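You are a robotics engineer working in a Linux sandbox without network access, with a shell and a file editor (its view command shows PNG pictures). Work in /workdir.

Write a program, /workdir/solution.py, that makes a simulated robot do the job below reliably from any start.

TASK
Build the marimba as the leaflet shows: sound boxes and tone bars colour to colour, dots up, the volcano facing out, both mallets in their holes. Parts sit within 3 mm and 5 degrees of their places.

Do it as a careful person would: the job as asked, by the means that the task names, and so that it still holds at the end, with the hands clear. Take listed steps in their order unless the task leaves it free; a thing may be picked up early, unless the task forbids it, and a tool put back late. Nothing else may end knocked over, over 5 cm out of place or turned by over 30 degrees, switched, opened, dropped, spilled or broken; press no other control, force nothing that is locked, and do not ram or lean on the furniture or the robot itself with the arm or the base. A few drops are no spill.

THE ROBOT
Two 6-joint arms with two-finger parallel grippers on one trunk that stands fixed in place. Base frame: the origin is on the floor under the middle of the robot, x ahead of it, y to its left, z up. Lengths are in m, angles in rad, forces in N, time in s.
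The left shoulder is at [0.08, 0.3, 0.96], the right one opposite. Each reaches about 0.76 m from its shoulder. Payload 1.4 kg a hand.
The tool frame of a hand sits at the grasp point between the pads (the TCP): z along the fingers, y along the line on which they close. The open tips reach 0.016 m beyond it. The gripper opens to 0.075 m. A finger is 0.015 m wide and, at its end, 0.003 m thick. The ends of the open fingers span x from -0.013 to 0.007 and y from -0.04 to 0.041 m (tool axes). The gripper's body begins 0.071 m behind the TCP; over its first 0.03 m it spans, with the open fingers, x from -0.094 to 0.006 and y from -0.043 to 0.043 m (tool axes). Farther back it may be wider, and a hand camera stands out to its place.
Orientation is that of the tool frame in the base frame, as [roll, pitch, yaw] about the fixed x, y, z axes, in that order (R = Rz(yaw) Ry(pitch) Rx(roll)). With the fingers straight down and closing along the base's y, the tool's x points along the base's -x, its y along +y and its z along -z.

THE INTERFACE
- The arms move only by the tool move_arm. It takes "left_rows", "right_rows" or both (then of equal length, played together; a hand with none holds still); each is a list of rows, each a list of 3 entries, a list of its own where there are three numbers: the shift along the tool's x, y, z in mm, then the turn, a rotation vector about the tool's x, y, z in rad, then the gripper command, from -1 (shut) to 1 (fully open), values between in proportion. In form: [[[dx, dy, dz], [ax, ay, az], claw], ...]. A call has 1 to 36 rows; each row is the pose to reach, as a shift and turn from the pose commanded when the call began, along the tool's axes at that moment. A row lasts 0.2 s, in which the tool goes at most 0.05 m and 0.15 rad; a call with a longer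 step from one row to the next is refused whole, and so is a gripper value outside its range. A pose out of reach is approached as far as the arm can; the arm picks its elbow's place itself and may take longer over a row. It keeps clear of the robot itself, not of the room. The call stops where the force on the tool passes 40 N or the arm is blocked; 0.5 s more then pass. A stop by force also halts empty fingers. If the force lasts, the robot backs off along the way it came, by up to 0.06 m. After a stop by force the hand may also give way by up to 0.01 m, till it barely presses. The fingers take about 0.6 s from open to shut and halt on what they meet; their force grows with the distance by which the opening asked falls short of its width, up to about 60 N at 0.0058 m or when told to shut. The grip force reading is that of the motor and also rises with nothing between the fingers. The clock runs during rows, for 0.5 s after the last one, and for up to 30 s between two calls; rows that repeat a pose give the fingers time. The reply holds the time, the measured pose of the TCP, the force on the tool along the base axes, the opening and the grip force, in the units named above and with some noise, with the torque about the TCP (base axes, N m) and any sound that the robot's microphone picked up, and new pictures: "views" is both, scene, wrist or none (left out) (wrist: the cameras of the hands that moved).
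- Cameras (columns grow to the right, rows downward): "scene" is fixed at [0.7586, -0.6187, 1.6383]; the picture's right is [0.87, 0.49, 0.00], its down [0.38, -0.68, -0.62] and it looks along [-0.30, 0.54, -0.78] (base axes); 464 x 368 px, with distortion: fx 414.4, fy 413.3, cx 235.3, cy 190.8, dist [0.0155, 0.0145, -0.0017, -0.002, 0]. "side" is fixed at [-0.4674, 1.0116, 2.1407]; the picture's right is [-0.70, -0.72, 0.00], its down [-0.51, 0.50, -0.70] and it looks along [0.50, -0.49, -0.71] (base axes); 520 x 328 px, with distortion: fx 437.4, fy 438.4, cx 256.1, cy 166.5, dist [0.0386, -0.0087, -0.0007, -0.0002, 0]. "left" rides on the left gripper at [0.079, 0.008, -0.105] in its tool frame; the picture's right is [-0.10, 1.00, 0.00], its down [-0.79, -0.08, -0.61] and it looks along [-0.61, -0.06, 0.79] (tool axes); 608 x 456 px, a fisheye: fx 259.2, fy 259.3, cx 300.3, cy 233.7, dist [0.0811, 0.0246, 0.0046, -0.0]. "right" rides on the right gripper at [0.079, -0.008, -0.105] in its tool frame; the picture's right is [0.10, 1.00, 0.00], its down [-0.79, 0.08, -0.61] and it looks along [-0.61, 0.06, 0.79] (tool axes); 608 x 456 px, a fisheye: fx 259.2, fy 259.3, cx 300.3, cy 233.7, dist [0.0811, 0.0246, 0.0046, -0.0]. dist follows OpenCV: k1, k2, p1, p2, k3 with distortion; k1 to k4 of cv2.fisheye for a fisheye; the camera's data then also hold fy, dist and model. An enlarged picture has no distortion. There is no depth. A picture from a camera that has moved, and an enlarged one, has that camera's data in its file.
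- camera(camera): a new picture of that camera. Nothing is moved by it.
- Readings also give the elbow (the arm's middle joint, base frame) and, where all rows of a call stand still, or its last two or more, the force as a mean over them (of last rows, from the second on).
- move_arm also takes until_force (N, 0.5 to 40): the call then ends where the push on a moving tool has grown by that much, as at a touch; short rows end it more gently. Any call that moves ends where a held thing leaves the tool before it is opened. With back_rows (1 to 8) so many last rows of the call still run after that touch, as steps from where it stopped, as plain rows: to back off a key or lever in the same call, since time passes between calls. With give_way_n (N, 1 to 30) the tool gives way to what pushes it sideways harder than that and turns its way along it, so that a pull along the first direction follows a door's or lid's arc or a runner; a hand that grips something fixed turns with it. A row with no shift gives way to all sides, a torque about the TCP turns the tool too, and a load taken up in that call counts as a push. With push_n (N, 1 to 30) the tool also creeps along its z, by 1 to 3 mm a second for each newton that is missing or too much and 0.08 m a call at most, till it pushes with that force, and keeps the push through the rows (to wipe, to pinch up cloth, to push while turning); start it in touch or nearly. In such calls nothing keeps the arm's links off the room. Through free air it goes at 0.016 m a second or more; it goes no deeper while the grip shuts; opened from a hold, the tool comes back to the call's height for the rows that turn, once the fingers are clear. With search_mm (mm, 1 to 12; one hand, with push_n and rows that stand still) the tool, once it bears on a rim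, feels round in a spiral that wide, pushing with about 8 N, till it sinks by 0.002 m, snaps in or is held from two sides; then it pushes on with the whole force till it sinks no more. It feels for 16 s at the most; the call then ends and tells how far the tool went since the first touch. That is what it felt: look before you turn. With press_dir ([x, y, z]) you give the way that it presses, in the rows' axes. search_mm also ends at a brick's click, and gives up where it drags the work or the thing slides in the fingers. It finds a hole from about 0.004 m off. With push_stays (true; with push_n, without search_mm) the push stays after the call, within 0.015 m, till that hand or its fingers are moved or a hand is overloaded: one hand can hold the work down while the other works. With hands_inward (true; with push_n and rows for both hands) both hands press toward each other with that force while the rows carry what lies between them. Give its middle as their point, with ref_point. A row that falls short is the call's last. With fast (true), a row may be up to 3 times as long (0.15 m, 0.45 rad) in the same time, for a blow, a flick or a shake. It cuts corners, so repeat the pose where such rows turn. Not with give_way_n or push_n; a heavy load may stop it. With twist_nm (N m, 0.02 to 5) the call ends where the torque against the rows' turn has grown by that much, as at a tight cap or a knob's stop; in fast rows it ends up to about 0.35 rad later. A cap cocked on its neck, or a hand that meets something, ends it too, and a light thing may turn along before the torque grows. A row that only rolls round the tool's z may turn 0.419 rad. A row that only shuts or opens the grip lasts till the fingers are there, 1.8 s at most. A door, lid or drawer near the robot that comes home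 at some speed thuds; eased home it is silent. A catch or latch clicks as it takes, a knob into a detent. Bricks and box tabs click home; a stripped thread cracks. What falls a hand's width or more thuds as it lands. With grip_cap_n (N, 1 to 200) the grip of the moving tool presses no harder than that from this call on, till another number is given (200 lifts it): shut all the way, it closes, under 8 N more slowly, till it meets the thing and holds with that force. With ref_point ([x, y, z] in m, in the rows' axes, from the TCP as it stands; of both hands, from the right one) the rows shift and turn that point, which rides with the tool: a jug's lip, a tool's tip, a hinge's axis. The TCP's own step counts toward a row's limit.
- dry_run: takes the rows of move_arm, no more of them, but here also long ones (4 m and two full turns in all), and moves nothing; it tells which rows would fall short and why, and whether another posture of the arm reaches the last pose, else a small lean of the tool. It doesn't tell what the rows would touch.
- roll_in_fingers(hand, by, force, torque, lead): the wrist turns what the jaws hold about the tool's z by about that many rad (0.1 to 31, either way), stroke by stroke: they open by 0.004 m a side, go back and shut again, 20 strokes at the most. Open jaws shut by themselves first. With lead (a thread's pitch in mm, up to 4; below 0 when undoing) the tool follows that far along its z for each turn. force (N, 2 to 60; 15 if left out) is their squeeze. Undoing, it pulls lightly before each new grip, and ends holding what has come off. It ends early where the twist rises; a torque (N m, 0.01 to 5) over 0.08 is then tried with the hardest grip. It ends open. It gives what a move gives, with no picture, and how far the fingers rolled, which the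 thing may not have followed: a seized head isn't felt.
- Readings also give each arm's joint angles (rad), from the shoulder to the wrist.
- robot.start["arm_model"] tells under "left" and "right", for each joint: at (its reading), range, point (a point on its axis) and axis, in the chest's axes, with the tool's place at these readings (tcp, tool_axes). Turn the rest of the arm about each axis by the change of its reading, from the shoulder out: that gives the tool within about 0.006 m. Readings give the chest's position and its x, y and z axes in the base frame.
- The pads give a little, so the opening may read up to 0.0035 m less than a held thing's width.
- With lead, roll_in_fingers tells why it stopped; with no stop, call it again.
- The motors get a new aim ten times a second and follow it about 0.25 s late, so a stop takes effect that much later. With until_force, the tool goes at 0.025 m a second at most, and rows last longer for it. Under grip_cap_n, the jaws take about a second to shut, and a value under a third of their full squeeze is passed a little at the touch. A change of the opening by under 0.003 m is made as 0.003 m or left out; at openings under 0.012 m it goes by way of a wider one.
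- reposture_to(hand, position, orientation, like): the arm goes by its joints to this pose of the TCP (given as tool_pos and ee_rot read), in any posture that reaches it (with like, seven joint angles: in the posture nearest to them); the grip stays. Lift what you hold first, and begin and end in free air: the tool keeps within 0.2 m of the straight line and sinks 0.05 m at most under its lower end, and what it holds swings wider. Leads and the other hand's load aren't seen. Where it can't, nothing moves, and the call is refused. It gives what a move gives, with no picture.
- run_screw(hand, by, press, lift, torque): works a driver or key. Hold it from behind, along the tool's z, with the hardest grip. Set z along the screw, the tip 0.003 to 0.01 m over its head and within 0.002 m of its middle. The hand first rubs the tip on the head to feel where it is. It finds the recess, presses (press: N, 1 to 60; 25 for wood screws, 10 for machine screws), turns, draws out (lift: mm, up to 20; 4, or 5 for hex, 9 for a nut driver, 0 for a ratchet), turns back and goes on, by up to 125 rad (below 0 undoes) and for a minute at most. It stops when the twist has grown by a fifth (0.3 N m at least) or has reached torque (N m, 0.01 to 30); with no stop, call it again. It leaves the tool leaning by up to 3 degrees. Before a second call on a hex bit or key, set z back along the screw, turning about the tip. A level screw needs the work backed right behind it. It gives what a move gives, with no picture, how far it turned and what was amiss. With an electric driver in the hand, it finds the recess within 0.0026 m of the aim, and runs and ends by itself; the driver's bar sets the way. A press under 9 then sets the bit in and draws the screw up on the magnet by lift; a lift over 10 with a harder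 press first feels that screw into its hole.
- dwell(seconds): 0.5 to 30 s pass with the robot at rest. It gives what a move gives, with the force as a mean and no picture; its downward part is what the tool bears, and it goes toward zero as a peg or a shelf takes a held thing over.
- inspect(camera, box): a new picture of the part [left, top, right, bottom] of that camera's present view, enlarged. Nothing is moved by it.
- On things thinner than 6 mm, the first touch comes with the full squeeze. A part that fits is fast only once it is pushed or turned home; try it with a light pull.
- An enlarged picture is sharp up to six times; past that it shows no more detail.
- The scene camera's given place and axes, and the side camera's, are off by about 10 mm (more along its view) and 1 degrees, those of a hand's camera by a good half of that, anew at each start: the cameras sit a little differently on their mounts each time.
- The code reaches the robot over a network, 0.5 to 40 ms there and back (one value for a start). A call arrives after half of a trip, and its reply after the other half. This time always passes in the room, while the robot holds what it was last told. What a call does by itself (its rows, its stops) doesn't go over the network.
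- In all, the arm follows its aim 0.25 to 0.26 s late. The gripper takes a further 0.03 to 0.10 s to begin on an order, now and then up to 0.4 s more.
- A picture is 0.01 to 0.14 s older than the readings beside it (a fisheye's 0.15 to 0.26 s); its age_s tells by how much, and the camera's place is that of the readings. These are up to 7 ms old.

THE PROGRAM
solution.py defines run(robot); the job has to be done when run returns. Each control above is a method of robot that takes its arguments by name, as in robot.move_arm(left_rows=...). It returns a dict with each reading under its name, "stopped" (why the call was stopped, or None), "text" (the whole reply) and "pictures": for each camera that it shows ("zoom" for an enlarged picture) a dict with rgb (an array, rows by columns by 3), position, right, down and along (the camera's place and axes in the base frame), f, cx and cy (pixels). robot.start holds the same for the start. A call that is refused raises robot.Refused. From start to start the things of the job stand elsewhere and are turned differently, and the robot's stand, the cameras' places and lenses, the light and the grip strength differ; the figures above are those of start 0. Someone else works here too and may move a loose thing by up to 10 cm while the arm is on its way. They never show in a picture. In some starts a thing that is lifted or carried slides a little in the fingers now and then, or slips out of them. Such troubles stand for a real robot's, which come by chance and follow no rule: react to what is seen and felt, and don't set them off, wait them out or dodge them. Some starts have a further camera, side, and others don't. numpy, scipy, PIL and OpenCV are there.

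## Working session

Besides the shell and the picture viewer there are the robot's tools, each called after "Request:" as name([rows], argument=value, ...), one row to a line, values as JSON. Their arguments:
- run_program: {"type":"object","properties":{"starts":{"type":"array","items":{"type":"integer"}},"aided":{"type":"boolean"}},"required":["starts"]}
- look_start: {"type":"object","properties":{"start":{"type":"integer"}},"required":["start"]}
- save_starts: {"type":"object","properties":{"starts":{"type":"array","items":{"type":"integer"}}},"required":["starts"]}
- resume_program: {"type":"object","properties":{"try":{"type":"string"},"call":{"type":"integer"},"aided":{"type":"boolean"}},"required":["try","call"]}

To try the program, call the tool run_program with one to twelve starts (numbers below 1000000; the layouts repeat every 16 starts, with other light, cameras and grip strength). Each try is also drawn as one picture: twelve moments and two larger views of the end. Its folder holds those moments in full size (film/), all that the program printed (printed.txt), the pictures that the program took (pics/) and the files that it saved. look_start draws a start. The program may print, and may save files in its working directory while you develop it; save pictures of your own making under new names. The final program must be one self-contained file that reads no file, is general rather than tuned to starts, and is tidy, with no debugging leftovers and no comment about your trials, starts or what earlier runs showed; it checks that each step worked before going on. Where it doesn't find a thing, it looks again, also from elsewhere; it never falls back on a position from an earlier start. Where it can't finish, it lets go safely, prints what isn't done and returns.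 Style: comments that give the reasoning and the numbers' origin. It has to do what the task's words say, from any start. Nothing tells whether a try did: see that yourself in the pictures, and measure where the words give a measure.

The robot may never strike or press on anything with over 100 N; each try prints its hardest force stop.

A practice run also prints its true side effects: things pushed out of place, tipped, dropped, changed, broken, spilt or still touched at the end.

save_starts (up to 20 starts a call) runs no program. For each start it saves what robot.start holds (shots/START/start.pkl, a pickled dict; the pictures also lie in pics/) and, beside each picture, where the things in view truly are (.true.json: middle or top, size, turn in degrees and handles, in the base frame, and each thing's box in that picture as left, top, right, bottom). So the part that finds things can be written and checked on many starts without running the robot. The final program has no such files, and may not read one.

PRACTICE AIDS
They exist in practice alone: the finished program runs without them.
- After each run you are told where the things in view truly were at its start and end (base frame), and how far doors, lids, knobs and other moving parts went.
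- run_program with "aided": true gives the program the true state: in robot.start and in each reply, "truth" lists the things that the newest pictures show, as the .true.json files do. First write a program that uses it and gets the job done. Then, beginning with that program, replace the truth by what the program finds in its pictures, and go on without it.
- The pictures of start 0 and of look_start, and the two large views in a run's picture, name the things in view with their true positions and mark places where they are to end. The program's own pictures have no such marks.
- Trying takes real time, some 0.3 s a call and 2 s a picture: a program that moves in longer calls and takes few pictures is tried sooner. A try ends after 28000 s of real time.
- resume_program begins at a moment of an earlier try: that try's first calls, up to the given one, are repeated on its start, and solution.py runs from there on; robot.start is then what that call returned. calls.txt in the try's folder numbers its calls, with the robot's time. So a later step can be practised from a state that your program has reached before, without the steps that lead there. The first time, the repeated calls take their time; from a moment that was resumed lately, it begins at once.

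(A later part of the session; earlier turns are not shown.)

```bash
cd /workdir; sed -n 1,300p src/g_world.py
```

```text
# ======================================================================================
# The world as the program knows it
# ======================================================================================

BAR_NAMES, BOX_NAMES = [f"{colour} bar" for colour in COLOURS], [f"{colour} box" for colour in COLOURS]
MALLET_NAMES = ["first mallet", "second mallet"]
# Each loose part with the paint that gives it away. The plainest colours come first, since a part
# that is found no longer misleads the search for the others.
PARTS = {names[k]: (shapes[k], COLOURS[k]) for names, shapes in ((BOX_NAMES, BOXES), (BAR_NAMES, BARS))
         for k in (3, 4, 5, 6, 7, 2, 0, 1)}
PARTS.update({"panel": (PANEL, "pine"), **{name: (MALLET, "head") for name in MALLET_NAMES}})

# Where each part belongs, in the frame's axes. A collar rests on the deck and a bar on the rails.
SEATS = {name: seat(slot_x(k), 0, DECK + 20 - box_length(k) / 2) for k, name in enumerate(BOX_NAMES)}
SEATS["panel"] = seat(0, -81.3, SILL + 33.5)
SEATS.update({name: seat(slot_x(k), 0, RAIL + 7.7) for k, name in enumerate(BAR_NAMES)})
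SEATS.update({name: seat(222, y, MALLET_FOOT) for name, y in zip(MALLET_NAMES, (32, -32))})

# Joint angles, the same for either arm: out of the way at the side, and a round of outlooks that
# keep the hand above everything and between them show the arm's half of the table from all sides.
HOME = np.array([-0.9, -0.1, 1.6, 1.4, 1.57, 0])
OUTLOOKS = np.array([[-0.05, 0.04, 1.73, 1.22, 1.99, -0.78], [-0.21, 0.33, 1.3, 1.11, 1.53, -1.38],
                     [0.06, 0.38, 1.2, 1.22, 1.34, -1.66], [0.42, 0.62, 1.1, 0.91, 1.89, -1.96],
                     [0.72, 0.49, 1.23, 1.44, 2.0, -1.96], [0.88, 0.2, 1.57, 1.3, 1.79, -1.96],
                     [0.08, -0.22, 1.97, 0.93, 1.31, -0.48], [0.32, -0.16, 1.86, 1.04, 1.19, 1.1],
                     [-0.54, -0.18, 2.07, 1.44, 0.95, 0.67]])
PAST_FINGERS = [110, 45, 490, 300]      # the part of a hand camera's picture that the hand leaves free
WORK_AREA = np.array([[0.13, -0.66], [0.87, 0.66]])
LYING = TABLE_TOP + 0.033               # the middle of a part on the table is lower, in the rack or the stand higher
GOOD_MATCH = 0.5                        # right poses reach 0.6 to 0.9, wrong ones stay under 0.4


def table_gains(views):
    """Gains for a camera's red, green and blue that make the bare table mid grey."""
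    colours = []
    for view in views:
        pixels = grid(*(np.arange(4, side - 4, 8) for side in view.size))
        rays = view.rays(pixels)
        x, y, _ = (view.eye + rays * ((TABLE_TOP - view.eye[2]) / np.minimum(rays[:, 2:], -1e-3))).T
        bare = (x > 0.3) & (x < 0.85) & (np.abs(y) < 0.6) & (trace(view.eye, rays, view.riders + view.others)[1] < 0)
        colours.append(view.raw[tuple(pixels[bare].astype(int).T[::-1])])
    colours = np.vstack(colours).astype(float)
    colours = colours[(colours.min(1) > 0.62 * colours.max(1)) & (colours[:, 1] > 60)]
    shadow, paper = np.percentile(colours[:, 1], (30, 75))
    return PAINTS["table"] / np.median(colours[(colours[:, 1] >= shadow) & (colours[:, 1] <= paper)], 0)


def places_within(low, high):
    """Points at which a coloured patch of a part may be: on the table, in the rack or on the frame."""
    low, high = np.maximum(low, WORK_AREA[0]), np.minimum(high, WORK_AREA[1])
    heights = TABLE_TOP + MM * np.array([12, 27, 45, 65, 85, 105, 125, 145, 165, 185])
    return grid(np.arange(low[0], high[0], 0.009), np.arange(low[1], high[1], 0.009), heights)


class World:
    """The frame's first found pose defines the base frame; the arms' error models take up the rest."""

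    def __init__(self, robot):
        self.robot = robot
        self.arms = {name: Arm(robot, name) for name in ("left", "right")}
        self.things = {"trunk": Thing("trunk", TRUNK, np.eye(4)), "table": Thing("table", TABLE, shift((0.14, 0, TABLE_TOP)))}
        self.gains, self.mounts = {}, {}        # each camera's white balance, and the fixed ones' true poses
        self.seated, self.suspects, self.missed = set(), set(), set()
        self.attempt, self.failures = None, []  # a thing, and the tool's pose in its axes: now, and where that went wrong

    def __getitem__(self, name):
        return self.things[name]

    @property
    def scene(self):
        return list(self.things.values())

    def other(self, arm):
        return self.arms["left" if arm.name == "right" else "right"]

    def holder(self, thing):
        return next((arm for arm in self.arms.values() if arm.held is thing), None)

    def group(self, thing):
        """A thing, and those that go along when it slides: what is fitted to it or stands in it."""
        if thing.name == "frame":
            return [thing] + [self[name] for name in self.seated]
        riders = [other for other in self.scene if other.name in PARTS and not self.holder(other) and thing.name in ("rack", "stand")]
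        return [thing] + [other for other in riders if other.centre[2] > LYING
                          and (np.abs(spot(inv(thing.T), other.centre)) < thing.shape.high - 0.012)[:2].all()]

    def slide(self, thing, T):
        change = T @ inv(thing.T)
        change = pose(rz(heading(change)), change[:3, 3])       # made exact, or rounding errors would feed on themselves
        for member in self.group(thing):
            member.T = change @ member.T

    @contextlib.contextmanager
    def supposing(self, thing, T):
        before = [(member, member.T) for member in self.group(thing)]
        self.slide(thing, T)
        yield
        for member, T in before:
            member.T = T

    def is_home(self, name):
        """Whether a part sits in its seat, to within what the task allows."""
        if name not in self.things or self.holder(self[name]):
            return False
        thing, home = self[name], self["frame"].T @ SEATS[name]
        R = home[:3, :3].T @ thing.T[:3, :3]
        along = 1 if name in MALLET_NAMES else R[0, 0] if name == "panel" else abs(R[0, 0])
        return norm(thing.centre - spot(home, thing.shape.middle)) < 3 * MM and min(along, R[2, 2]) > np.cos(5 * DEG)

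    def shunning(self, thing, tools):
        """A price for poses of the tool, in a thing's axes, that are like those that failed on it."""
        unlike = [norm(traits(tools) - traits(tool)) for failed, tool in self.failures if failed.name == thing.name]
        return sum((1.5 * np.exp(-far ** 2 / 4) for far in unlike), np.zeros(len(tools)))

    def space(self, arm, without=(), other=None):
        """What is in an arm's way; `other` is a posture to reckon the other arm in."""
        mate = self.other(arm)
        links = mate.links(mate.q if other is None else other, mate.width)
        for link in links if mate.held and other is None else ():
            link.T = mate.held.T @ inv(mate.tool @ mate.hold) @ link.T     # the hand is where its load was seen
        things = [thing for thing in self.scene if thing is not arm.held and thing not in without]
        return Space(arm, things + links, self["table"].T[0, 3])

    def travel(self, arm, q, opening=None):
        """Nearly all such moves end within 9 mm. Otherwise the count of the commanded pose is off, or something is in the way."""
        q, opening = np.clip(q, arm.lowest, arm.highest), arm.opening if opening is None else opening
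        goal = arm.tool_at(q)
        try:
            rows = Route(self.space(arm), arm.q, q, arm.width if arm.held else opening, arm.load).rows()
            arm.trail = [arm.q]
            arm.follow(rows, opening)
            if gap(arm.tool, goal)[0] > 9 * MM:
                arm.start_afresh()
                arm.glide(goal)
            if gap(arm.tool, goal)[0] > 15 * MM:
                raise Setback(f"the {arm.name} arm has met something")
        except Setback:
            self.retrace(arm)
            raise

    def retrace(self, arm):
        """Go back a little the way that the arm came, into the open if that isn't far."""
        space, trail = self.space(arm), np.array(arm.trail)
        trail = trail[norm((trail - arm.q) * LEVERS).argmin()::-1]
        far = norm((trail - arm.q) * LEVERS)
        room = np.minimum(space.room(trail, arm.width), space.load_room(trail, arm.load) if arm.held else 1)
        arm.follow(trail[:leading((far < 0.03) | (room < 5 * MM) & (far < 0.2)) + 1])

    def back_out(self, arm):
        """Leave a tight place by the best straight way."""
        space = self.space(arm)
        room = min(space.room(arm.q[None], arm.width)[0], space.load_room(arm.q[None], arm.load)[0] if arm.held else 1)
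        way = room < 2 * MM and space.way_out(arm.tool, arm.width, arm.load)
        if way:
            arm.glide(shift(way.direction * way.length) @ arm.tool)

    def park(self, arm):
        """After a handover the other hand may hem this one in, and then has to make way first."""
        if np.abs(arm.q - HOME).max() < 0.1:
            return
        try:
            self.travel(arm, HOME)
        except Setback:
            if gap(arm.tool, self.other(arm).tool)[0] > 0.25:
                raise
            self.travel(self.other(arm), OUTLOOKS[1])
            self.travel(arm, HOME)

    # ---- pictures

    def picture(self, camera, box):
        reply = self.robot.inspect(camera=camera, box=[int(side) for side in box])
        postures = {name: (arm.motors, arm.lash, arm.width) for name, arm in self.arms.items()}
        view = View(reply["pictures"]["zoom"], camera, postures, self.gains.get(camera, 1))
        view.T = self.mounts.get(camera, view.T)
        return self.put_arms(view)

    def put_arms(self, view):
        """Tell a view where the robot's links were when it was taken."""
        view.riders, view.others = [], []
        for name, (motors, lash, width) in view.postures.items():
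            arm = self.arms[name]
            links = arm.links(motors + arm.give(motors, lash, arm.errors), width)
            if name == view.camera:
                view.T, view.riders = links[2].T @ arm.lens, links[:3]
            else:
                view.others += links
        return view

    def freedom_of(self, view, on_hand=False):
        basis = self.arms[view.camera].expect(view, on_hand)
        freedom = Freedom([self.put_arms(view)], view.T)
        freedom.basis, freedom.members = basis, [view] if on_hand else freedom.members
        return freedom

    def tiles(self, camera):
        """The work area as a fixed camera sees it, in pictures about half a metre wide."""
        whole = View(self.robot.start["pictures"][camera])
        corners = whole.project(grid((0.17, 0.87), (-0.6, 0.6), (TABLE_TOP, TABLE_TOP + 0.06)))[0]
        low, high = np.maximum(corners.min(0), 0), np.minimum(corners.max(0), whole.size)
        counts = np.maximum(np.round((high - low) * norm(whole.eye - [0.5, 0, TABLE_TOP]) / (0.5 * whole.f)), 1)
        step = (high - low) / counts
        return [self.picture(camera, np.r_[np.maximum(low + k * step - 6, 0), np.minimum(low + (k + 1) * step + 6, whole.size)])
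                for k in grid(*map(np.arange, counts))]

    def close_ups(self, point, reach=0.12):
        """Pictures of a place by those fixed cameras that have a clear sight of some of it."""
        views, links = [], [link for arm in self.arms.values() for link in arm.links(arm.q, arm.width)]
        for camera, T in self.mounts.items():
            whole, points = View(self.robot.start["pictures"][camera]), point + grid(*[(-0.04, 0, 0.04)] * 2, [0])
            whole.T = T
            (pixel, depth), sight = whole.project(point), points - whole.eye
            if whole.holds(pixel, 10) and (trace(whole.eye, unit(sight), links)[0] > norm(sight)).mean() > 0.3:
                half = max(reach * whole.f / depth, whole.size[0] / 12)
                views.append(self.picture(camera, np.r_[np.maximum(pixel - half, 0), np.minimum(pixel + half, whole.size)]))
        return views

    def survey(self):
        """Pictures of the whole table, by the fixed cameras and from the arms' outlooks. A low hand rises first."""
        for arm in self.arms.values():
            if arm.tool[2, 3] < 1:
                rise = shift(np.outer(np.linspace(0, 1.02 - arm.tool[2, 3], 6)[1:], UP)) @ arm.tool
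                arm.follow(np.clip(arm.solve(rise)[0], arm.lowest, arm.highest))
        for arm in self.arms.values():
            self.park(arm)
        views = [view for camera in ("scene", "side") if camera in self.robot.start["pictures"] for view in self.tiles(camera)]
        for arm in self.arms.values():
            for q in OUTLOOKS:
                self.travel(arm, q, FULL_OPENING)
                views.append(self.picture(arm.name, PAST_FINGERS))
            self.park(arm)
        return views

    # ---- the first look round

    def take_stock(self, views):
        """Find the frame, calibrate the cameras on it, then find everything else."""
        cameras = {view.camera: [other for other in views if other.camera == view.camera] for view in views}
        for camera, own in cameras.items():
            self.gains[camera] = table_gains(own)
            for view in own:
                view.balance(self.gains[camera])
        self.find_frame(cameras)
        views = []
        for camera, own in cameras.items():
            views += self.calibrate(self.arms[camera], own) if camera in self.arms else self.register(own)
        for view in views:
            if view.camera not in self.arms:
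                self.put_arms(view)
        self["trunk"].T = shift(np.mean([arm.errors[BASE][:3] for arm in self.arms.values()], 0))
        self.find_furniture(views)
        self.find_parts(PARTS, views, places_within(*WORK_AREA), (2, 4, 8))
        for arm in self.arms.values():
            for view in cameras[arm.name][::3]:
                self.find_fingers(arm, view)
        return views

    def find_frame(self, cameras):
        """Colours from all sides place it roughly. Then single pictures, each fitted to the edges by
        itself since no camera's pose is known well yet, vote on which end is which and where it is."""
        evidence, frame = Evidence(sum(cameras.values(), []), self.scene), Thing("frame", FRAME, None)
        poses = flat_poses(np.arange(0.3, 0.8, 0.025), np.arange(-0.35, 0.36, 0.025), np.arange(0, 360, 9) * DEG)
        guesses = np.array(flat_guesses(evidence, FRAME, poses, 6, 0.015))
        frame.T = guess = guesses[evidence.score(FRAME, guesses, 1000)[0].argmax()]
        self.things["frame"], votes = frame, []
        voters = [view for camera, own in cameras.items() for view in self.by_frame_seen(own)[:3 if camera in self.arms else 1]]
        for frame.T in (guess, guess @ shift(FRAME.middle) @ HALF_TURN @ shift(-FRAME.middle)):
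            votes.append([])
            for view in voters:
                eye, freedom = view.T, Freedom([view], shift(frame.centre), 0.014, (0.03, 0.03, 0.045))
                fit_roughly([view], [frame], self.scene, [freedom], 1500, 10)
                fit([view], [frame], self.scene, [freedom])
                agreement, count = match([view], frame, self.scene)
                if agreement > GOOD_MATCH and count > 80:
                    votes[-1].append((agreement - GOOD_MATCH, eye @ inv(view.T) @ frame.T))
                view.T = eye
                self.put_arms(view)
        votes = max(votes, key=lambda votes: sum(weight for weight, _ in votes))
        if not votes:
            raise Setback("the frame isn't in sight")
        mean = sum(weight * T for weight, T in votes)
        frame.T = flat_poses(*mean[:2, 3:] / mean[3, 3], [heading(mean)])[0]

    def by_frame_seen(self, views):
        return sorted(views, key=lambda view: -(~Edges(view, [self["frame"]], self.scene).plain).sum())

    def register(self, views):
        """Correct a fixed camera's pose (given to about 10 mm and 1 degree) by the frame's edges."""
        frame, freedom = self["frame"], Freedom(views, views[0].T, 0.012, 0.018)
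        fit_roughly(views, [frame], self.scene, [freedom], 1500, 10)
        fit(views, [frame], self.scene, [freedom])
        if match(views, frame, self.scene)[0] < GOOD_MATCH + 0.05:
            return []
        self.mounts[views[0].camera] = views[0].T
        return views

    def calibrate(self, arm, views):
        """Learn an arm's errors from its pictures of the frame, those that show the most of it first."""
        frame, left = self["frame"], self.by_frame_seen(views)
        for view in left + left:
```

```bash
cd /workdir; sed -n 300,570p src/g_world.py
```

```text
        for view in left + left:
            if view in left:
                freedoms = [self.freedom_of(view)]
                if norm(freedoms[0].basis[3:]).max() > 0.012:
                    fit_roughly([view], [frame], self.scene, freedoms, 1500, 10)
                fit([view], [frame], self.scene, freedoms)
                covariance = fit_finely([view], [frame], self.scene, freedoms, (3, 2))
                agreement, count = match([view], frame, self.scene)
                if agreement > GOOD_MATCH and count > 40:
                    arm.learn(freedoms[0].moved, covariance)
                    left.remove(view)
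        if len(left) > len(views) - 3:
            raise Setback(f"the {arm.name} hand's camera can't be matched to the frame")
        for view in left:
            self.freedom_of(view)
        return views

    def find_fingers(self, arm, view):
        """The fingers in a hand camera's picture tell how that camera sits on the hand."""
        freedom = self.freedom_of(view, on_hand=True)
        covariance = fit([view], view.riders[:2], self.scene, [freedom])
        TRACE('fingers', view, freedom.basis @ freedom.moved, [match([view], finger, self.scene) for finger in view.riders[:2]])
        if min(match([view], finger, self.scene)[0] for finger in view.riders[:2]) > GOOD_MATCH:
            arm.learn(freedom.moved, covariance)

    def find_furniture(self, views):
        """The table begins where the grey share of a line across the room rises most above that of all nearer lines."""
        evidence, xs = Evidence(views, self.scene), np.arange(0.14, 0.45, 0.005)
        points = grid(xs, np.arange(-0.55, 0.55, 0.01), [TABLE_TOP])
        votes = [evidence.read(chart, points.T, PAINT["table"], rivals=[PAINT["unknown"]])[:2] for chart in evidence.charts]
        line, gain = (np.concatenate(column) for column in zip(*votes))
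        line = line * len(xs) // len(points)
        shares = 0.25 + np.bincount(line, gain >= 0, len(xs)) / np.maximum(np.bincount(line, None, len(xs)), 1)
        TRACE('edge', np.round(100 * shares[:44] - 25).astype(int).tolist())
        self["table"].T[0, 3] = xs[2 + np.argmax([shares[k:k + 4].min() / shares[:k - 1].max() for k in range(2, len(xs) - 4)])]
        facing_robot = np.arange(-135, -44, 7.5) * DEG
        for name, shape, step, poses in (
                ("leaflet", LEAFLET, 0.015, flat_poses(np.arange(0.5, 0.95, 0.03), np.arange(-0.6, 0.6, 0.03), facing_robot)),
                ("rack", RACK, 0.01, flat_poses(np.arange(0.17, 0.6, 0.015), np.arange(-0.3, 0.3, 0.03), facing_robot))):
            evidence, thing = Evidence(views, self.scene), Thing(name, shape, None)
            if choose(thing, flat_guesses(evidence, shape, poses, 3, step), views, evidence, self.scene, True)[0] > 0:
                self.things[name] = thing

    def find_parts(self, names, views, places, counts=(2, 4, 8, 16)):
        """Seek loose parts, with more guesses each round for those that are still missing."""
        before = {name: [self.things.pop(name).T] for name in names if name in self.things}
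        places = places[places[:, 0] > self["table"].T[0, 3] - 0.04]
        if "leaflet" in self.things:
            places = places[LEAFLET.depth_inside(carry(inv(self["leaflet"].T), places)) < -0.02]
        for count in counts:
            for name in [name for name in names if name not in self.things]:
                shape, paint = PARTS[name][0], PAINT[PARTS[name][1]]
                if count == 16 and name not in BOX_NAMES:       # it may lie on the paint that gives it away
                    paint = np.bincount(shape.skin_paints).argmax()
                if name == "panel" and name not in before:
                    self.find_stand(views, places, count)
                evidence, thing = Evidence(views, self.scene), Thing(name, shape, None)
                guesses = before.get(name, []) + self.usual_poses(name) + loose_guesses(evidence, shape, paint, places, count)
                guesses = [thing.T for thing.T in guesses if evidence.lead(thing, paint) > -0.3]
                gain, agreement = choose(thing, guesses, views, evidence, self.scene)
                TRACE('part', count, name, gain, agreement, thing, guesses and evidence.lead(thing, paint))
                if gain > 0 and agreement > GOOD_MATCH - 0.02 * (min(count, 8) - 4) and evidence.lead(thing, paint) > 0:
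                    self.things[name] = thing
        for name in names:
            if name in self.things:
                polish(self[name], views, self.scene)
        return [name for name in names if name not in self.things]

    def usual_poses(self, name):
        """A part may be in its seat, in the stand, or in one of the rack's slots or end holes."""
        poses = [self["frame"].T @ SEATS[name]]
        if name == "panel" and "stand" in self.things:
            poses += [self["stand"].T @ IN_STAND, self["stand"].T @ IN_STAND @ HALF_TURN]
        if name in MALLET_NAMES and "rack" in self.things:
            poses += [self["rack"].T @ seat(x, 0, 8) for x in (-222, 222)]
        if name in BOX_NAMES and "rack" in self.things:
            poses += [self["rack"].T @ seat(x, 0, 8 + box_length(BOX_NAMES.index(name)) / 2) for x in range(-175, 200, 50)]
        return poses

    def find_stand(self, views, places, count):
        """The stand is plain wood, so it is sought together with the panel in it."""
        scene = [thing for thing in self.scene if thing.name != "stand"]
        evidence, both = Evidence(views, scene), Thing("stand", STANDING_PANEL, None)
        places, guesses = places[np.abs(places[:, 2] - TABLE_TOP - 0.05) < 0.025], []
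        for place in evidence.spots(PAINT["pine"], places, count // 2) + evidence.spots(PAINT["cream"], places, count):
            poses = flat_poses(*(place[:2, None] + np.arange(-0.06, 0.061, 0.008)), np.arange(0, 180, 10) * DEG)
            guesses += flat_guesses(evidence.near(place, 7), both.shape, poses, 1, 0.005)
        gain, agreement = choose(both, guesses + [T @ HALF_TURN for T in guesses], views, evidence, scene, True)
        TRACE('part', count, 'stand', gain, agreement, both, 0)
        if gain > 0 and agreement > GOOD_MATCH:
            self.things["stand"] = Thing("stand", STAND, both.T)

    # ---- keeping track

    def leeway(self, thing, doubt, arm):
        """How a thing may have moved: in the plane of this arm's pads, flat on the table, or any way."""
        turn = doubt / min(thing.shape.radius, 0.15)
        if arm.held is thing:
            return Freedom([thing], thing.T @ inv(arm.hold) @ shift(PINCH), (doubt, 0.3 * MM, doubt), (0.008, turn, 0.008))
        level = lain_down(thing) if thing.name in PARTS else thing.T
        if level is not None and thing.away_from(level) < 0.1 * MM:
            return sliding(self.group(thing) if thing.name == "frame" else [thing], doubt, turn)
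        return Freedom([thing], shift(thing.centre), doubt, turn)

    def look(self, arm, wanted=(), close_up=None):
        """A picture by an arm's camera (and close-ups of a place by the fixed ones) corrects the arm and all
        that it shows, together. What doesn't fit becomes a suspect; for a wanted thing that is a setback."""
        views = [self.picture(arm.name, PAST_FINGERS)] + ([] if close_up is None else self.close_ups(close_up))
        eye, scene = self.freedom_of(views[0]), self.scene
        arm.carry_along()
        eye.members += [arm.held] if arm.held else []
        shown = [thing for thing in scene if thing.name not in ("table", "trunk", "leaflet")]
        counts = sum(np.bincount(Edges(view, shown, scene, 12).owner, minlength=len(scene)) for view in views)
        sought = [thing for thing in shown if thing in wanted
                  or counts[scene.index(thing)] > 8 and thing.name not in self.suspects]
        own = {thing: self.leeway(thing, thing.doubt, arm) for thing in sought if thing.name not in self.seated}
        freedoms = [eye, *own.values()] + [Freedom([view], shift(close_up), 1.2 * MM, 0.001) for view in views[1:]]
        if sought:
            fit_finely(views, sought, scene, freedoms, (8, 4), 400)
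        for thing in (thing for thing in wanted if thing in own):
            agreement = match(views, thing, scene)[0]
            for doubt, enough in ((3 * MM, 0.75), (10 * MM, 0.55), (25 * MM, 0.4)):
                if agreement < enough and (doubt < 20 * MM or thing is arm.held):
                    before = [(member, member.T) for member in own[thing].members]
                    fit(views, [thing], scene, [self.leeway(thing, doubt, arm)])
                    found = match(views, thing, scene)[0]
                    if found > agreement + 0.02 + 6 * doubt:
                        agreement = found
                    else:
                        for member, T in before:
                            member.T = T
            if agreement < 0.62 and thing.shape in BOXES and not self.holder(thing) and lain_down(thing) is not None:
                before, thing.T = thing.T, quarter_rolled(thing)
                if polish(thing, views, scene) < agreement + 0.12:
                    thing.T = before
        if sought:
            covariance = fit_finely(views, sought, scene, freedoms, (4, 2), 400)
            scores = dict(zip(sought, matches(views, sought, scene)))
            if arm.held:
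                arm.hold = inv(views[0].riders[2].T) @ arm.held.T
            if sum((score - 0.4) * count for thing, (score, count) in scores.items() if thing is not arm.held) > 0:
                arm.learn(eye.moved, covariance[:6, :6])
            for thing, (score, count) in scores.items():
                if thing.name not in self.seated and is_amiss(thing, score, count, views, scene, thing in wanted):
                    self.suspects.add(thing.name)
                elif count > 60:
                    self.suspects.discard(thing.name)
                    thing.doubt = max(thing.doubt / 2, 0.4 * MM if thing.name == "frame" else MM)
            arm.carry_along()
            TRACE('look', arm, views, sought, scores, eye, own, wanted)
        if arm.held and arm.held.name in self.suspects and self.has_slid(arm):
            raise Setback(f"the {arm.held.name} has slid in the fingers")
        for thing in wanted:
            if thing.name in self.suspects:
                raise Setback(f"the {thing.name} isn't where it should be")
        return views

    def track(self, thing, views, reach):
        """Find a thing again that has slid to within `reach` of where it is believed to be."""
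        group = self.group(thing)
        scene, lead = [other for other in self.scene if other not in group], max(group, key=lambda member: member.shape.radius)
        offsets, before = np.linspace(-1, 1, 9 + 4 * int(reach / 0.05)), lead.T
        x, y, turn = grid(offsets * reach, offsets * reach, offsets * min(1.5 * reach / lead.shape.radius, 1)).T
        poses = pose(rz(turn), lead.centre + np.c_[x, y, 0 * x]) @ shift(-lead.centre) @ before
        evidence = Evidence(views, scene)
        choose(lead, [before] + flat_guesses(evidence, lead.shape, poses, 3, reach / len(offsets)), views, evidence, scene, True)
        for member in group:
            member.T, member.doubt = member.T if member is lead else lead.T @ inv(before) @ member.T, 3 * MM

    def lose(self, arm):
        """What has slipped out of a hand is taken to be on the table below it, until it is found."""
        thing, arm.held = arm.held, None
        thing.T = shift((TABLE_TOP + 0.01 - thing.centre[2]) * UP) @ thing.T
        self.suspects.add(thing.name)

    def has_slid(self, arm):
        """Seek a held part that fits its pictures poorly; it can only have moved in the plane of the pads.
        Unless it fits clearly better elsewhere, just too little of it showed."""
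        thing, tool, before = arm.held, arm.tool, arm.hold
        views = [self.picture(arm.name, PAST_FINGERS)] + self.close_ups(tool[:3, 3], 0.2)
        scene = [other for other in self.scene if other is not thing]
        evidence, offsets = Evidence(views, scene), np.linspace(-0.03, 0.03, 11)
        x, z, turn = grid(offsets, offsets, np.arange(-90, 91, 6) * DEG).T
        poses = tool @ shift(PINCH) @ pose(ry(turn), np.c_[x, 0 * x, z]) @ shift(-PINCH) @ arm.hold
        found = [(max(match(views, thing, self.scene)[0] + 0.12, GOOD_MATCH), before)]
        for thing.T in distinct(poses, evidence.score(thing.shape, poses, 100)[0], 4, thing.shape, 0.008):
            arm.hold = inv(tool) @ thing.T
            fit(views, [thing], self.scene, [self.leeway(thing, 5 * MM, arm)])
            found.append((match(views, thing, self.scene)[0], inv(tool) @ thing.T))
        arm.hold = max(found, key=lambda entry: entry[0])[1]
        arm.carry_along()
        TRACE('in hand', thing.name, [round(entry[0], 2) for entry in found])
        self.suspects.discard(thing.name)
        return arm.hold is not before

    def outlooks_on(self, places):
        """The free arms' outlooks that show some places best, three for each place."""
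        options, chosen = [(arm, q) for arm in self.arms.values() if not arm.held for q in OUTLOOKS], set()
        fixed = [thing for thing in self.scene if thing.name not in self.suspects]
        for place in places:
            points, worth = place + grid(*[(-0.06, -0.02, 0.02, 0.06)] * 2, [0]), []
            for arm, q in options:
                lens = arm.tool_at(q) @ arm.lens
                sight = points - lens[:3, 3]
                ahead = unit(sight) @ lens[:3, :3] @ unit((0, -0.3, 1)) > 0.8
                worth.append((ahead & (trace(lens[:3, 3], unit(sight), fixed)[0] > norm(sight) - 0.02)) @ (1 / norm(sight)))
            chosen |= set(np.argsort(worth)[-3:])
        return [options[k] for k in sorted(chosen)]

    def review(self, everywhere=False):
        """Look for the suspects from elsewhere: near where they were, or else all over the table, then also for what is missing."""
        names = [name for name in dict.fromkeys([*self.things, *PARTS]) if not self.holder(self.things.get(name, self))
                 and (name in self.suspects if name in self.things else everywhere)]
        places = [] if everywhere else [self[name].centre for name in names]
        places = [place if place[2] < TABLE_TOP + 0.16 else np.append(place[:2], TABLE_TOP + 0.05) for place in places]
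        for arm in self.arms.values():
            self.park(arm)
        views = ([view for camera in self.mounts for view in self.tiles(camera)] if everywhere
                 else [view for place in places for view in self.close_ups(place, 0.2)])
        options = [(arm, q) for arm in self.arms.values() if not arm.held for q in OUTLOOKS]
        for arm, q in options if everywhere else self.outlooks_on(places):
            self.park(self.other(arm))
            self.travel(arm, q, FULL_OPENING)
            views += self.look(arm)
        names += [name for name in self.suspects - set(names) if everywhere and not self.holder(self[name])]
        for name in names:
            if name not in PARTS:
                self.track(self[name], views, 0.11)
        self.seated -= set(names)
        near = [places_within(place[:2] - 0.17, place[:2] + 0.17) for place in places] or [places_within(*WORK_AREA)]
        missing = self.find_parts([name for name in PARTS if name in names], views, np.vstack(near))
        self.suspects -= set(names)
        self.seated |= {name for name in names if name in PARTS and self.is_home(name)}
        TRACE('reviewed', names, 'everywhere' if everywhere else 'near', 'missing', missing)
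        if missing and not everywhere:
            self.review(True)
        elif missing:
            self.missed |= set(missing)
            raise Setback(f"the {missing[0]} isn't in sight")

    def all_home(self):
        """A last look at the marimba from several sides. A part that fits the pictures far better somewhere
        other than in its seat no longer counts as fitted. The boxes, seen home before, are under the bars now."""
        frame, views = self["frame"], []
        for arm, q in self.outlooks_on(carry(frame.T, [(x, 0, RAIL * MM) for x in (-0.13, 0.13)])):
            self.park(self.other(arm))
            self.travel(arm, q, FULL_OPENING)
            views += self.look(arm, [frame])
        for name in self.seated - set(BOX_NAMES):
            thing, before = self[name], self[name].T
            at_home = match(views, thing, self.scene)[0]
            agreement = polish(thing, views, self.scene)
            TRACE('final', name, round(at_home, 2), round(agreement, 2), self.is_home(name))
            if self.is_home(name) or agreement < at_home + 0.15:
                thing.T = before
            else:
                self.seated.discard(name)
        return len(self.seated) == len(PARTS) and not self.suspects


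def is_amiss(thing, agreement, count, views, scene, wanted):
    """Edges fade in shadow and gloss, so where they agree poorly the colours have a say. A part in its
    true place gains 1 to 4 in log odds, and one that is gone loses as much."""
    if count < (25 if wanted else 50) or agreement > GOOD_MATCH + 0.05:
        return False
    total, seen = Evidence(views, [other for other in scene if other is not thing]).score(thing.shape, thing.T[None], 600)[:, 0]
    TRACE('doubt', thing.name, agreement, count, total / (seen + 2))
    return agreement + 0.12 * total / (seen + 2) < (0.36 if wanted else 0.2)
```

```bash
cd /workdir; cat src/i_hands.py
```

```text
# ======================================================================================
# What the hands do: take a part, and put it somewhere
# ======================================================================================

# How much wider than a part the jaws may be to take it, and to let it go.
TAKING_SLACKS, LEAVING_SLACKS = MM * np.array([5, 8, 12, 18]), MM * np.array([4, 6, 9, 12])
FINGERTIPS = MM * np.array([[0, -15, 9], [0, 15, 9]])
EMPTY_JAWS = 3 * MM        # the thinnest parts are 8 mm, and the pads give by up to 3.5 mm
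HOVER, LEANS = 6 * MM, np.array([0, -0.15, 0.15, -0.3, 0.3])


def tool_of(stop):
    return stop.pose @ stop.grasp.T[0] @ stop.grasp.lean[0]


def along(way, distance):
    return shift(way.direction * distance)


def leans_at(shape, T):
    """Only what lies loose can turn into line with leaning jaws; in a slot it would wedge."""
    return LEANS if spot(T, shape.middle)[2] < LYING else LEANS[:1]


def stops_to_take(world, arm, thing, grasps, other=None):
    space = world.space(arm, [thing], other)
    return Stops(space, thing.shape, thing.T[None], grasps, TAKING_SLACKS, lifts=not world.holder(thing))


def take(world, thing, stop):
    TRACE('do', 'rake', thing, stop)
    world.park(world.other(stop.arm))
    stop = reach_round(world, thing, stop)
    arm, way = stop.arm, stop.loaded_way
    try:
        # With a part's own weight the hand stays behind by 10 mm at most.
        if not arm.creep(tool_of(stop), along(way, way.length) @ tool_of(stop), 55 * MM, 20 * MM, 0.012):
            raise Setback(f"the {thing.name} is stuck")
    except Setback:
        arm.grip(0)
        if arm.width > EMPTY_JAWS:
            arm.glide(tool_of(stop))
            let_go(arm, stop, stop.pose, 4 * MM)
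            world.suspects.add(thing.name)
        raise
    check_hold(world, arm)


def let_go(arm, stop, T, doubt):
    """Open the jaws and leave by the stop's way; the part should come to rest at T."""
    arm.grip(stop.opening)
    arm.held.T, arm.held.doubt, arm.held = T, doubt, None
    arm.glide(along(stop.empty_way, stop.empty_way.length) @ arm.tool, 0.01)


def reach_round(world, thing, stop):
    """Come in by the stop's way, looking afresh at each halt, and close the jaws."""
    arm, way, world.attempt = stop.arm, stop.empty_way, (thing, stop.grasp.T[0])
    world.travel(arm, arm.solve(along(way, way.length) @ tool_of(stop))[0], stop.opening)
    world.look(arm, [thing])
    planned, stop = stop, stops_to_take(world, arm, thing, stop.grasp).best()
    if not stop or thing.away_from(planned.pose) > 15 * MM:
        world.attempt = None
        raise Setback(f"from close by the {thing.name} lies otherwise")
    if stop.empty_way.direction @ way.direction < 0.99:
        world.travel(arm, arm.solve(along(stop.empty_way, stop.empty_way.length) @ tool_of(stop))[0], stop.opening)
    way = stop.empty_way
    top, hover = along(way, way.length) @ tool_of(stop), along(way, min(way.narrow + HOVER, way.length))
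    try:
        if gap(arm.tool, hover @ tool_of(stop))[0] > 15 * MM:
            arm.glide(hover @ tool_of(stop), opening=stop.opening)
            world.look(arm, [thing])
            stop = stop._replace(pose=thing.T)
        tool = tool_of(stop)
        if stop.room < 0.7 * ROOMY or world.space(arm).brink(thing.centre) > 0.5:
            feel_in(world, thing, stop)
        else:
            arm.settle(along(way, (arm.tool - tool)[:3, 3] @ way.direction) @ tool, FINGERTIPS, 2 * MM, way.direction)
            arm.glide(tool, opening=stop.opening)
        miss = arm.settle(tool, FINGERTIPS, 1.5 * MM, tries=2)
        TRACE('reached', arm, thing, stop, miss)
        if miss > 5 * MM:
            raise Setback(f"the fingers don't get round the {thing.name}")
        close_on(world, arm, thing, stop)
    except Setback:
        thing.doubt = 4 * MM
        world.suspects.add(thing.name)
        arm.grip(stop.opening)
        arm.glide(top)
        raise
    return stop


def feel_in(world, thing, stop):
    """Enter a tight or risky place: the jaws as wide as there is room for at the part's top, by a finely steered dip
    and then by short steps. A finger that lands on something holds the hand back; pressed on, it would sweep aside."""
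    arm, way, tool, width = stop.arm, stop.empty_way, tool_of(stop), stop.grasp.width[0]
    backs = np.arange(0, way.length, MM)
    narrow_hands = hand_blocks(shift(np.outer(backs, way.direction)) @ tool, width - 4 * MM)
    left = max(backs[(clearance(narrow_hands, solid([thing]), MM) > 0).argmax()] - HOVER, 0)
    entry, openings = along(way, left) @ tool, np.minimum(stop.opening + MM * np.arange(0, 17, 4), FULL_OPENING)
    rooms = world.space(arm, [thing]).room(np.tile(arm.solve(entry)[0], (len(openings), 1)), openings)
    arm.glide(arm.before_dip(entry, FINGERTIPS, 2 * HOVER, way.direction),
              opening=openings[np.minimum(rooms + MM, (openings - width) / 2).argmax()])
    arm.line_up(entry, FINGERTIPS, 2 * HOVER, way.direction)
    miss = arm.dip(entry, FINGERTIPS, way=way.direction)
    TRACE('dipped', round(miss * 1000, 1), round((arm.opening - width) * 1000), round((stop.opening - width) * 1000), round(left * 1000))
    if miss > 4.5 * MM:
        raise Setback(f"a finger has landed on or beside the {thing.name}")
    if arm.opening > stop.opening:
        arm.send([arm.aim], stop.opening)
    if not arm.creep(entry, tool, 12 * MM, 7 * MM, 0.004):
        raise Setback(f"the fingers don't get round the {thing.name}")


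def close_on(world, arm, thing, stop):
    """The pads bring the part into line, so it can differ from the plan only in their plane.
    They give a little, and a part that has yet to turn into line reads wider."""
    width, leaning = stop.grasp.width[0], gap(np.eye(4), stop.grasp.lean[0])[1]
    off = twist_between(np.eye(4), inv(arm.tool) @ tool_of(stop)) * [1, 0, 1, 0, 1, 0]
    arm.grip(0)
    TRACE('closed', arm, thing, width)
    if not -4 * MM < arm.width - width < 2.5 * MM + 0.03 * leaning:
        raise Setback(f"the jaws don't hold the {thing.name} as planned")
    world.other(arm).held = None if world.holder(thing) else world.other(arm).held
    arm.held, arm.hold, arm.mishaps, thing.doubt = thing, twist_pose(off) @ inv(stop.grasp.T[0]), 0, 2 * MM
    arm.carry_along()
    world.seated.discard(thing.name)


def check_hold(world, arm, also=(), close_up=None):
    if arm.width < EMPTY_JAWS:
        raise Setback(f"the {arm.held.name} slipped out of the fingers")
    world.look(arm, [arm.held, *also], close_up)


def present_grasp(arm):
    return Grasps(inv(arm.hold)[None], [arm.width + 1.5 * MM], [0.0])


Berth = collections.namedtuple("Berth", "poses drops entry")


def berth_of(name):
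    """Where a part may be let go, in the frame's axes: at its seat or so little above that it only slides home.
    `entry` is how far above the seat it enters what guides it."""
    turns = np.array([0, np.pi])
    if name in BOX_NAMES:
        entry, drops = box_length(BOX_NAMES.index(name)) - 20, np.array([3, 8, 15, 24, 34])
    elif name in BAR_NAMES:
        entry, drops = PIN_TOP - RAIL, np.array([2, 6, 10])
    elif name in MALLET_NAMES:
        entry, drops, turns = DECK - MALLET_FOOT, np.array([4, 16, 30]), np.arange(0, 360, 20) * DEG
    else:
        entry, drops, turns = DECK - SILL, np.array([3, 12, 24]), np.zeros(1)
    drop, turn = grid(drops * MM, turns).T
    return Berth(shift(np.outer(drop, UP)) @ SEATS[name] @ pose(rz(turn)), drop, entry * MM)


def stops_to_put(world, arm, thing, grasps, other=None):
    space, berth = world.space(arm, [thing], other), berth_of(thing.name)
    return Stops(space, thing.shape, world["frame"].T @ berth.poses, grasps, LEAVING_SLACKS, berth.drops / 0.02)


def put(world, arm):
    """Bring the held part over its seat, line it up by sight, lower it and let go."""
    thing, frame, berth, world.attempt = arm.held, world["frame"], berth_of(arm.held.name), (arm.held, inv(arm.hold))
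    world.park(world.other(arm))

    def plan():
        stop = stops_to_put(world, arm, thing, present_grasp(arm)).best()
        if not stop:
            raise Setback(f"the {thing.name} can't be put in as it lies in the hand")
        chosen = np.abs(frame.T @ berth.poses - stop.pose).sum((1, 2)).argmin()
        return stop, berth.poses[chosen], berth.entry - berth.drops[chosen]

    def tool_over(height):
        return shift(height * UP) @ frame.T @ goal @ inv(arm.hold)

    stop, goal, entry = plan()
    world.travel(arm, arm.solve(tool_over(stop.loaded_way.length))[0])
    check_hold(world, arm, [frame])
    stop, goal, entry = plan()
    if gap(arm.tool, tool_over(stop.loaded_way.length))[0] > 20 * MM:
        world.travel(arm, arm.solve(tool_over(stop.loaded_way.length))[0])
    corners = carry(goal, thing.shape.hull)
    foot = thing.shape.hull[corners[:, 2] < corners[:, 2].min() + 0.5 * MM]
    foot = foot.mean(0) + 0.6 * (foot - foot.mean(0))
    for _ in range(4):
        arm.glide(tool_over(entry + HOVER + 2 * MM))
        for _ in range(3):
            check_hold(world, arm, [frame], spot(thing.T, foot.mean(0)))
            before, miss = arm.tool, arm.line_up(tool_over(entry), carry(arm.hold, foot), HOVER)
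            TRACE('lined', arm, thing, miss, gap(arm.tool, before)[0])
            if gap(arm.tool, before)[0] < 1.5 * MM:
                break
        arm.dip(tool_over(entry), carry(arm.hold, foot), min(entry, 1.3 * HOVER))
        arm.creep(tool_over(max(entry - 1.3 * HOVER, 0)), tool_over(0), 30 * MM, 12 * MM)
        check_hold(world, arm, [frame], thing.centre)
        off = carry(inv(frame.T) @ thing.T, foot) - carry(goal, foot)
        TRACE('lowered', arm, thing, off)
        if off[:, 2].max() < min(entry / 2, 12 * MM) and norm(off[:, :2]).max() < 5 * MM:
            break
    else:
        arm.glide(tool_over(stop.loaded_way.length))
        raise Setback(f"the {thing.name} won't go in")
    let_go(arm, stop, shift(-(berth.entry - entry) * UP) @ frame.T @ goal, 2 * MM)
    frame.doubt = MM
    world.look(arm, [thing, frame], thing.centre)
    TRACE('put', thing, frame.T @ SEATS[thing.name])
    if not world.is_home(thing.name):
        raise Setback(f"the {thing.name} hasn't gone home")
    world.seated.add(thing.name)


def lay_down(world, arm):
    """Lay the held part where the table is clear and it is easy to take again: on its flattest side, a bar dot up.
    If the hand can't get low enough for that, the part is stood on the table as it hangs in the hand, to topple."""
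    thing, shape, grasp, space = arm.held, arm.held.shape, present_grasp(arm), world.space(arm, other=HOME)
    world.park(world.other(arm))
    lying = np.array([Rotation.align_vectors([-UP], [side])[0].as_matrix() for side in shape.sides])
    hanging = ry(DEG * np.arange(-60, 61, 20)) @ FINGERS_DOWN @ arm.hold[:3, :3]
    places = grid(np.arange(space.edge + 0.09, 0.62, 0.03), -arm.side * np.arange(0, 0.58, 0.03), [TABLE_TOP])
    for attitudes, drop in zip((lying, lying, lying, hanging, lying), MM * np.array([2, 12, 25, 3, 50])):
        poses = pose((rz(np.arange(12) * 30 * DEG)[:, None] @ attitudes).reshape(-1, 3, 3)) @ shift(-shape.middle)
        poses[:, 2, 3] -= carry(poses, shape.hull)[..., 2].min(1)
        poses = (shift(places)[:, None] @ poses).reshape(-1, 4, 4)
        poses = poses[arm.solve(shift(0.02 * UP) @ poses @ grasp.T)[1] > 0]
        room, (x, y, z) = clearance(blocks_at(shape.blocks, poses), space.fixed, 0.05), spot(poses, shape.middle).T
        prices = (5 * (1 - room / 0.05) ** 2 + np.hypot(x - 0.4, np.abs(y) - 0.4) / 0.2 + (z - TABLE_TOP) / 0.004
                  + (shape in BARS) * 2 * (1 - poses[:, 2, 2]))
        stop = Stops(space, shape, shift(drop * UP) @ poses[room > 0.01], grasp, TAKING_SLACKS, prices[room > 0.01]).best()
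        if stop:
            break
    else:
        raise Setback(f"there is no room to lay the {thing.name} down")
    world.travel(arm, arm.solve(along(stop.loaded_way, stop.loaded_way.length) @ tool_of(stop))[0])
    arm.glide(tool_of(stop))
    let_go(arm, stop, shift(-drop * UP) @ stop.pose, 4 * MM + drop / 4)
    world.look(arm, [thing], thing.centre)


# ---- from hand to hand

Meeting = collections.namedtuple("Meeting", "giver q grasp cost")


@functools.cache
def offers(side):
    """Poses of the tool that an arm holds with ease in the space over the table that both arms reach."""
    rng, count = np.random.default_rng(0), 60000
    T = pose(Rotation.random(count, rng).as_matrix(), rng.uniform((0.25, -0.14, 0.88), (0.5, 0.14, 1.1), (count, 3)))
    q = joints_for(side, T)
    return T[(np.minimum(q - LOWEST, HIGHEST - q).min(-1) > 0.1) & (T[:, 2, 2] < 0)]


def crowding(grasp, others):
    """A price for how near two hands, their jaws a little open, come to each other on one part."""
    room = clearance(hand_blocks(others.T, others.width + 14 * MM), hand_blocks(grasp.T[0], grasp.width[0] + 10 * MM),
                     0.016, PADS[:HAND_BLOCKS])
    return np.where(room > 4 * MM, 2 * (1 - room / 0.016) ** 2, np.inf)


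def meeting(world, giver, thing, given, taken):
    """Where an arm can hold out a part so that the other can take it, and both can draw back; low, in case it drops."""
    arms, tools = (giver, world.other(giver)), offers(giver.side)
    tools = np.array([tools, tools @ inv(given.T[0]) @ taken.T[0]])
    tools = tools[:, (arms[1].solve(tools[1])[1] > 0.04) & (tools[1, :, 2, 2] < 0.05)]
    solved = [arm.solve(np.array([own, own @ shift((0, 0, -0.05)), shift(0.025 * UP) @ own])) for arm, own in zip(arms, tools)]
    spaces = [world.space(arm, [thing], HOME) for arm in arms]
    cost = ((tools[0, :, 2, 3] - 0.88) / 0.2 + spaces[0].peril(spot(tools[0] @ inv(given.T[0]), thing.shape.middle))
            + sum(np.where(margin.min(0) > 0.03, strain(q, margin).mean(0) + 0.25 * (q[0, :, 4] - HOME[4]) ** 2, np.inf)
                  for q, margin in solved))
    order = np.argsort(cost)[:min(np.isfinite(cost).sum(), 60)]
    if not len(order):
        return None
    (q, p), widths = (q[:2, order] for q, _ in solved), (given.width[0] + 10 * MM, taken.width[0] + 14 * MM)
    room = [space.room(k, width, 0.03) for space, own, width in zip(spaces, (q, p), widths) for k in own]
    room.append(spaces[0].load_room(q[0], (thing.shape, inv(given.T[0]))) * 2)
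    blocks = [arm_blocks(arm, own[0], width) for arm, own, width in zip(arms, (q, p), widths)]
    room += [clearance(own[:, HAND_BLOCKS:], other, 0.03, PADS[HAND_BLOCKS:]) for own, other in (blocks, blocks[::-1])]
    room = np.min(room, 0)
    cost = np.where(room > 0.012, cost[order] + (1 - room / 0.03) ** 2, np.inf)
    return Meeting(giver, q[0, cost.argmin()], taken, cost.min()) if np.isfinite(cost.min()) else None


def hand_over(world, plan):
    giver, taker, thing = plan.giver, world.other(plan.giver), plan.giver.held
    world.attempt = thing, plan.grasp.T[0]
    world.park(taker)
    world.travel(giver, plan.q)
    check_hold(world, giver)
    stop, opening = stops_to_take(world, taker, thing, plan.grasp).best(), giver.width + 12 * MM
    if not stop:
        raise Setback(f"the {taker.name} hand can't get at the {thing.name}")
    thing.doubt = 3 * MM
    reach_round(world, thing, stop)
    giver.grip(opening)
    way = world.space(giver, [thing]).way_out(giver.tool, opening, also=solid([thing]))
    giver.glide(along(way, way.length) @ giver.tool if way else giver.tool @ shift((0, 0, -0.04)), 0.01)
    world.park(giver)
    check_hold(world, taker)
```

```bash
cd /workdir; for r in 021_start48 021_start61 021_start54; do echo == $r; grep -n -i 'panel\|stand' runs/$r/log.txt | cut -c1-230 | head -14; done; ls runs | tail -32 | tr '\n' ' '
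```

```text
== 021_start48
361:[597 t984 r1862] doubt stand 0.54/186 colour 3.62
384:[629 t1035 r1947] doubt stand 0.34/94 colour 4.14
385:[629 t1035 r1947] look l 1 eye [ 0.6 -0.4  0.9 -0.9 -3.2 -0.7] tealB 0.62/133 0.9; stand 0.34/94 0.5 
413:[677 t1109 r2076] search stand 4 194 inf 0.189 0.144
415:[677 t1109 r2079] search stand 12 468 inf 0.189 0.144
416:[677 t1109 r2083] search stand 5 639 10.8 0.189 0.0
417:[677 t1109 r2083] search stand 1 1 inf 0.189 0.189
426:[686 t1159 r2178] search stand 5 639 10.6 0.188 0.0
428:[686 t1159 r2178] DO | push* stand L(-85,14)
429:[690 t1166 r2191] look l 3 eye [ 0.3 -0.2  0.2 -0.2 -1.2 -0.7] frame 0.79/134 0.3; stand 0.68/178 1.3; secondM 0.87/267 1.4 
439:[708 t1183 r2224] doubt stand 0.42/182 colour 3.56
441:[708 t1183 r2224] look l 3 eye [ 0.1  0.2  0.1  0.2 -0.6  1.5] frame 0.73/599 0.1; blueB 0.14/32; redB 0.37/42; orangeB 0.44/46; stand 0.42/182 1.8; secondM 0.29/257 0.6 
442:[708 t1183 r2224] nudged stand went [-37.6   3.1   0. ] -34deg planned [-52.7  15.3   0. ] -41deg
448:[719 t1204 r2251] look l 1 eye [ 0.1 -0.   0.  -0.1 -0.6  0.2] frame 0.60/125 0.0; rack 0.43/139 0.3; redB 0.47/37; stand 0.47/38 0.9 SUS {'second mallet'}
== 021_start61
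13:[62 t125 r257] doubt stand 0.54/64 colour 4.44
84:[181 t297 r600] look l 1 eye [-0.2 -0.5 -0.3 -3.2  2.8  2.5] frame 0.71/422 0.3; greenB 0.83/167 0.9; stand 0.50/41 0.6 
85:[183 t299 r605] look l 1 eye [-0.1  0.1  0.2 -0.4  0.6 -2. ] frame 0.71/353 0.1; greenB 0.82/177 0.2; stand 0.49/41 0.1 
89:[187 t306 r615] look l 1 eye [-0.5 -0.3 -0.4  0.   1.9 -0.9] frame 0.64/154 0.3; greenB 0.85/261 0.5; panel 0.44/39 0.5 
268:[457 t759 r1395] look l 3 eye [-0.5  0.4 -0.6  1.7  2.6  0.8] frame 0.74/944 0.2; panel 0.43/36 0.8 
384:[607 t1053 r1909] doubt stand 0.48/85 colour 3.51
385:[607 t1053 r1909] look l 1 eye [-0.  -0.2 -0.1 -0.8  0.2 -0.8] frame 0.90/76 0.1; purpleB 0.83/196 0.7; stand 0.48/85 0.4 
389:[612 t1060 r1920] doubt stand 0.49/86 colour 3.78
390:[612 t1060 r1920] look l 1 eye [-0.5  0.2 -0.8 -1.6  3.4  2.6] frame 0.91/91 0.3; purpleB 0.90/220 1.2; stand 0.49/86 0.9 
393:[616 t1074 r1944] look r 1 eye [ 0.1  0.3 -0.1  1.5  0.1 -0.1] frame 0.56/279 0.3; purpleB 0.86/126 1.6; redB 0.48/58; stand 0.41/27 0.3 
395:[618 t1076 r1950] look r 1 eye [ 0.2  0.2  0.1 -0.1 -1.2  0.9] frame 0.53/271 0.2; tealB 0.49/39; purpleB 0.76/145 0.4; stand 0.42/31 0.0 
399:[626 t1090 r1975] look r 1 eye [ 0.7 -0.1  0.   1.3 -0.7 -3.7] frame 0.45/261 0.1; purpleB 0.70/183 2.0; stand 0.40/31 0.4 
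412:[649 t1116 r2032] search stand 4 288 10.6 0.21 0.026
414:[649 t1116 r2032] DO | push stand L(-2,-86)
== 021_start54
116:[205 t347 r754] doubt stand 0.54/58 colour 3.63
241:[373 t611 r1244] look r 1 eye [-0.2 -0.  -0.3 -0.1  1.3 -0.2] frame 0.03/294 0.0; tealB 0.28/221 0.6; stand 0.00/39 0.0 SUS {'frame'}
350:[516 t878 r1720] search stand 4 222 12.4 0.137 0.116
352:[516 t878 r1729] search stand 12 601 11.4 0.137 0.081
353:[516 t878 r1734] search stand 5 658 6.4 0.137 0.0
354:[516 t878 r1734] search stand 1 1 inf 0.137 0.137
357:[516 t878 r1794] DO | push stand L(-13,-50)
358:[521 t919 r1827] look l 3 eye [ 0.2 -0.4 -0.  -0.9 -0.1 -0.4] frame 0.79/664 0.5; stand 0.60/181 1.0 
365:[536 t933 r1848] look l 3 eye [ 0.3 -0.2  0.2 -0.5 -0.9 -0.1] frame 0.77/635 0.2; stand 0.86/138 2.9 
366:[536 t933 r1848] nudged stand went [ -1.7 -22.6   0. ] 5deg planned [ -7.9 -50.9   0. ] 4deg
367:[536 t933 r1852] search stand 4 270 6.0 0.143 0.111
369:[536 t933 r1852] DO | push stand L(-37,-7)
370:[540 t942 r1861] doubt panel 0.53/211 colour 3.72
371:[540 t942 r1861] look l 3 eye [-0.3  0.4 -0.3  0.4  0.9  0.8] frame 0.79/663 0.1; stand 0.69/155 1.2 
018_start19 018_start20 018_start21 018_start22 018_start23 018_start24 018_start25 018_start26 019_start16 019_start17 019_start18 019_start27 019_start28 019_start29 019_start30 019_start31 020_start32 020_start33 020_start35 020_start36 020_start44 020_start45 020_start46 020_start47 021_start48 021_start49 021_start51 021_start53 021_start54 021_start57 021_start61 021_start63 
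```

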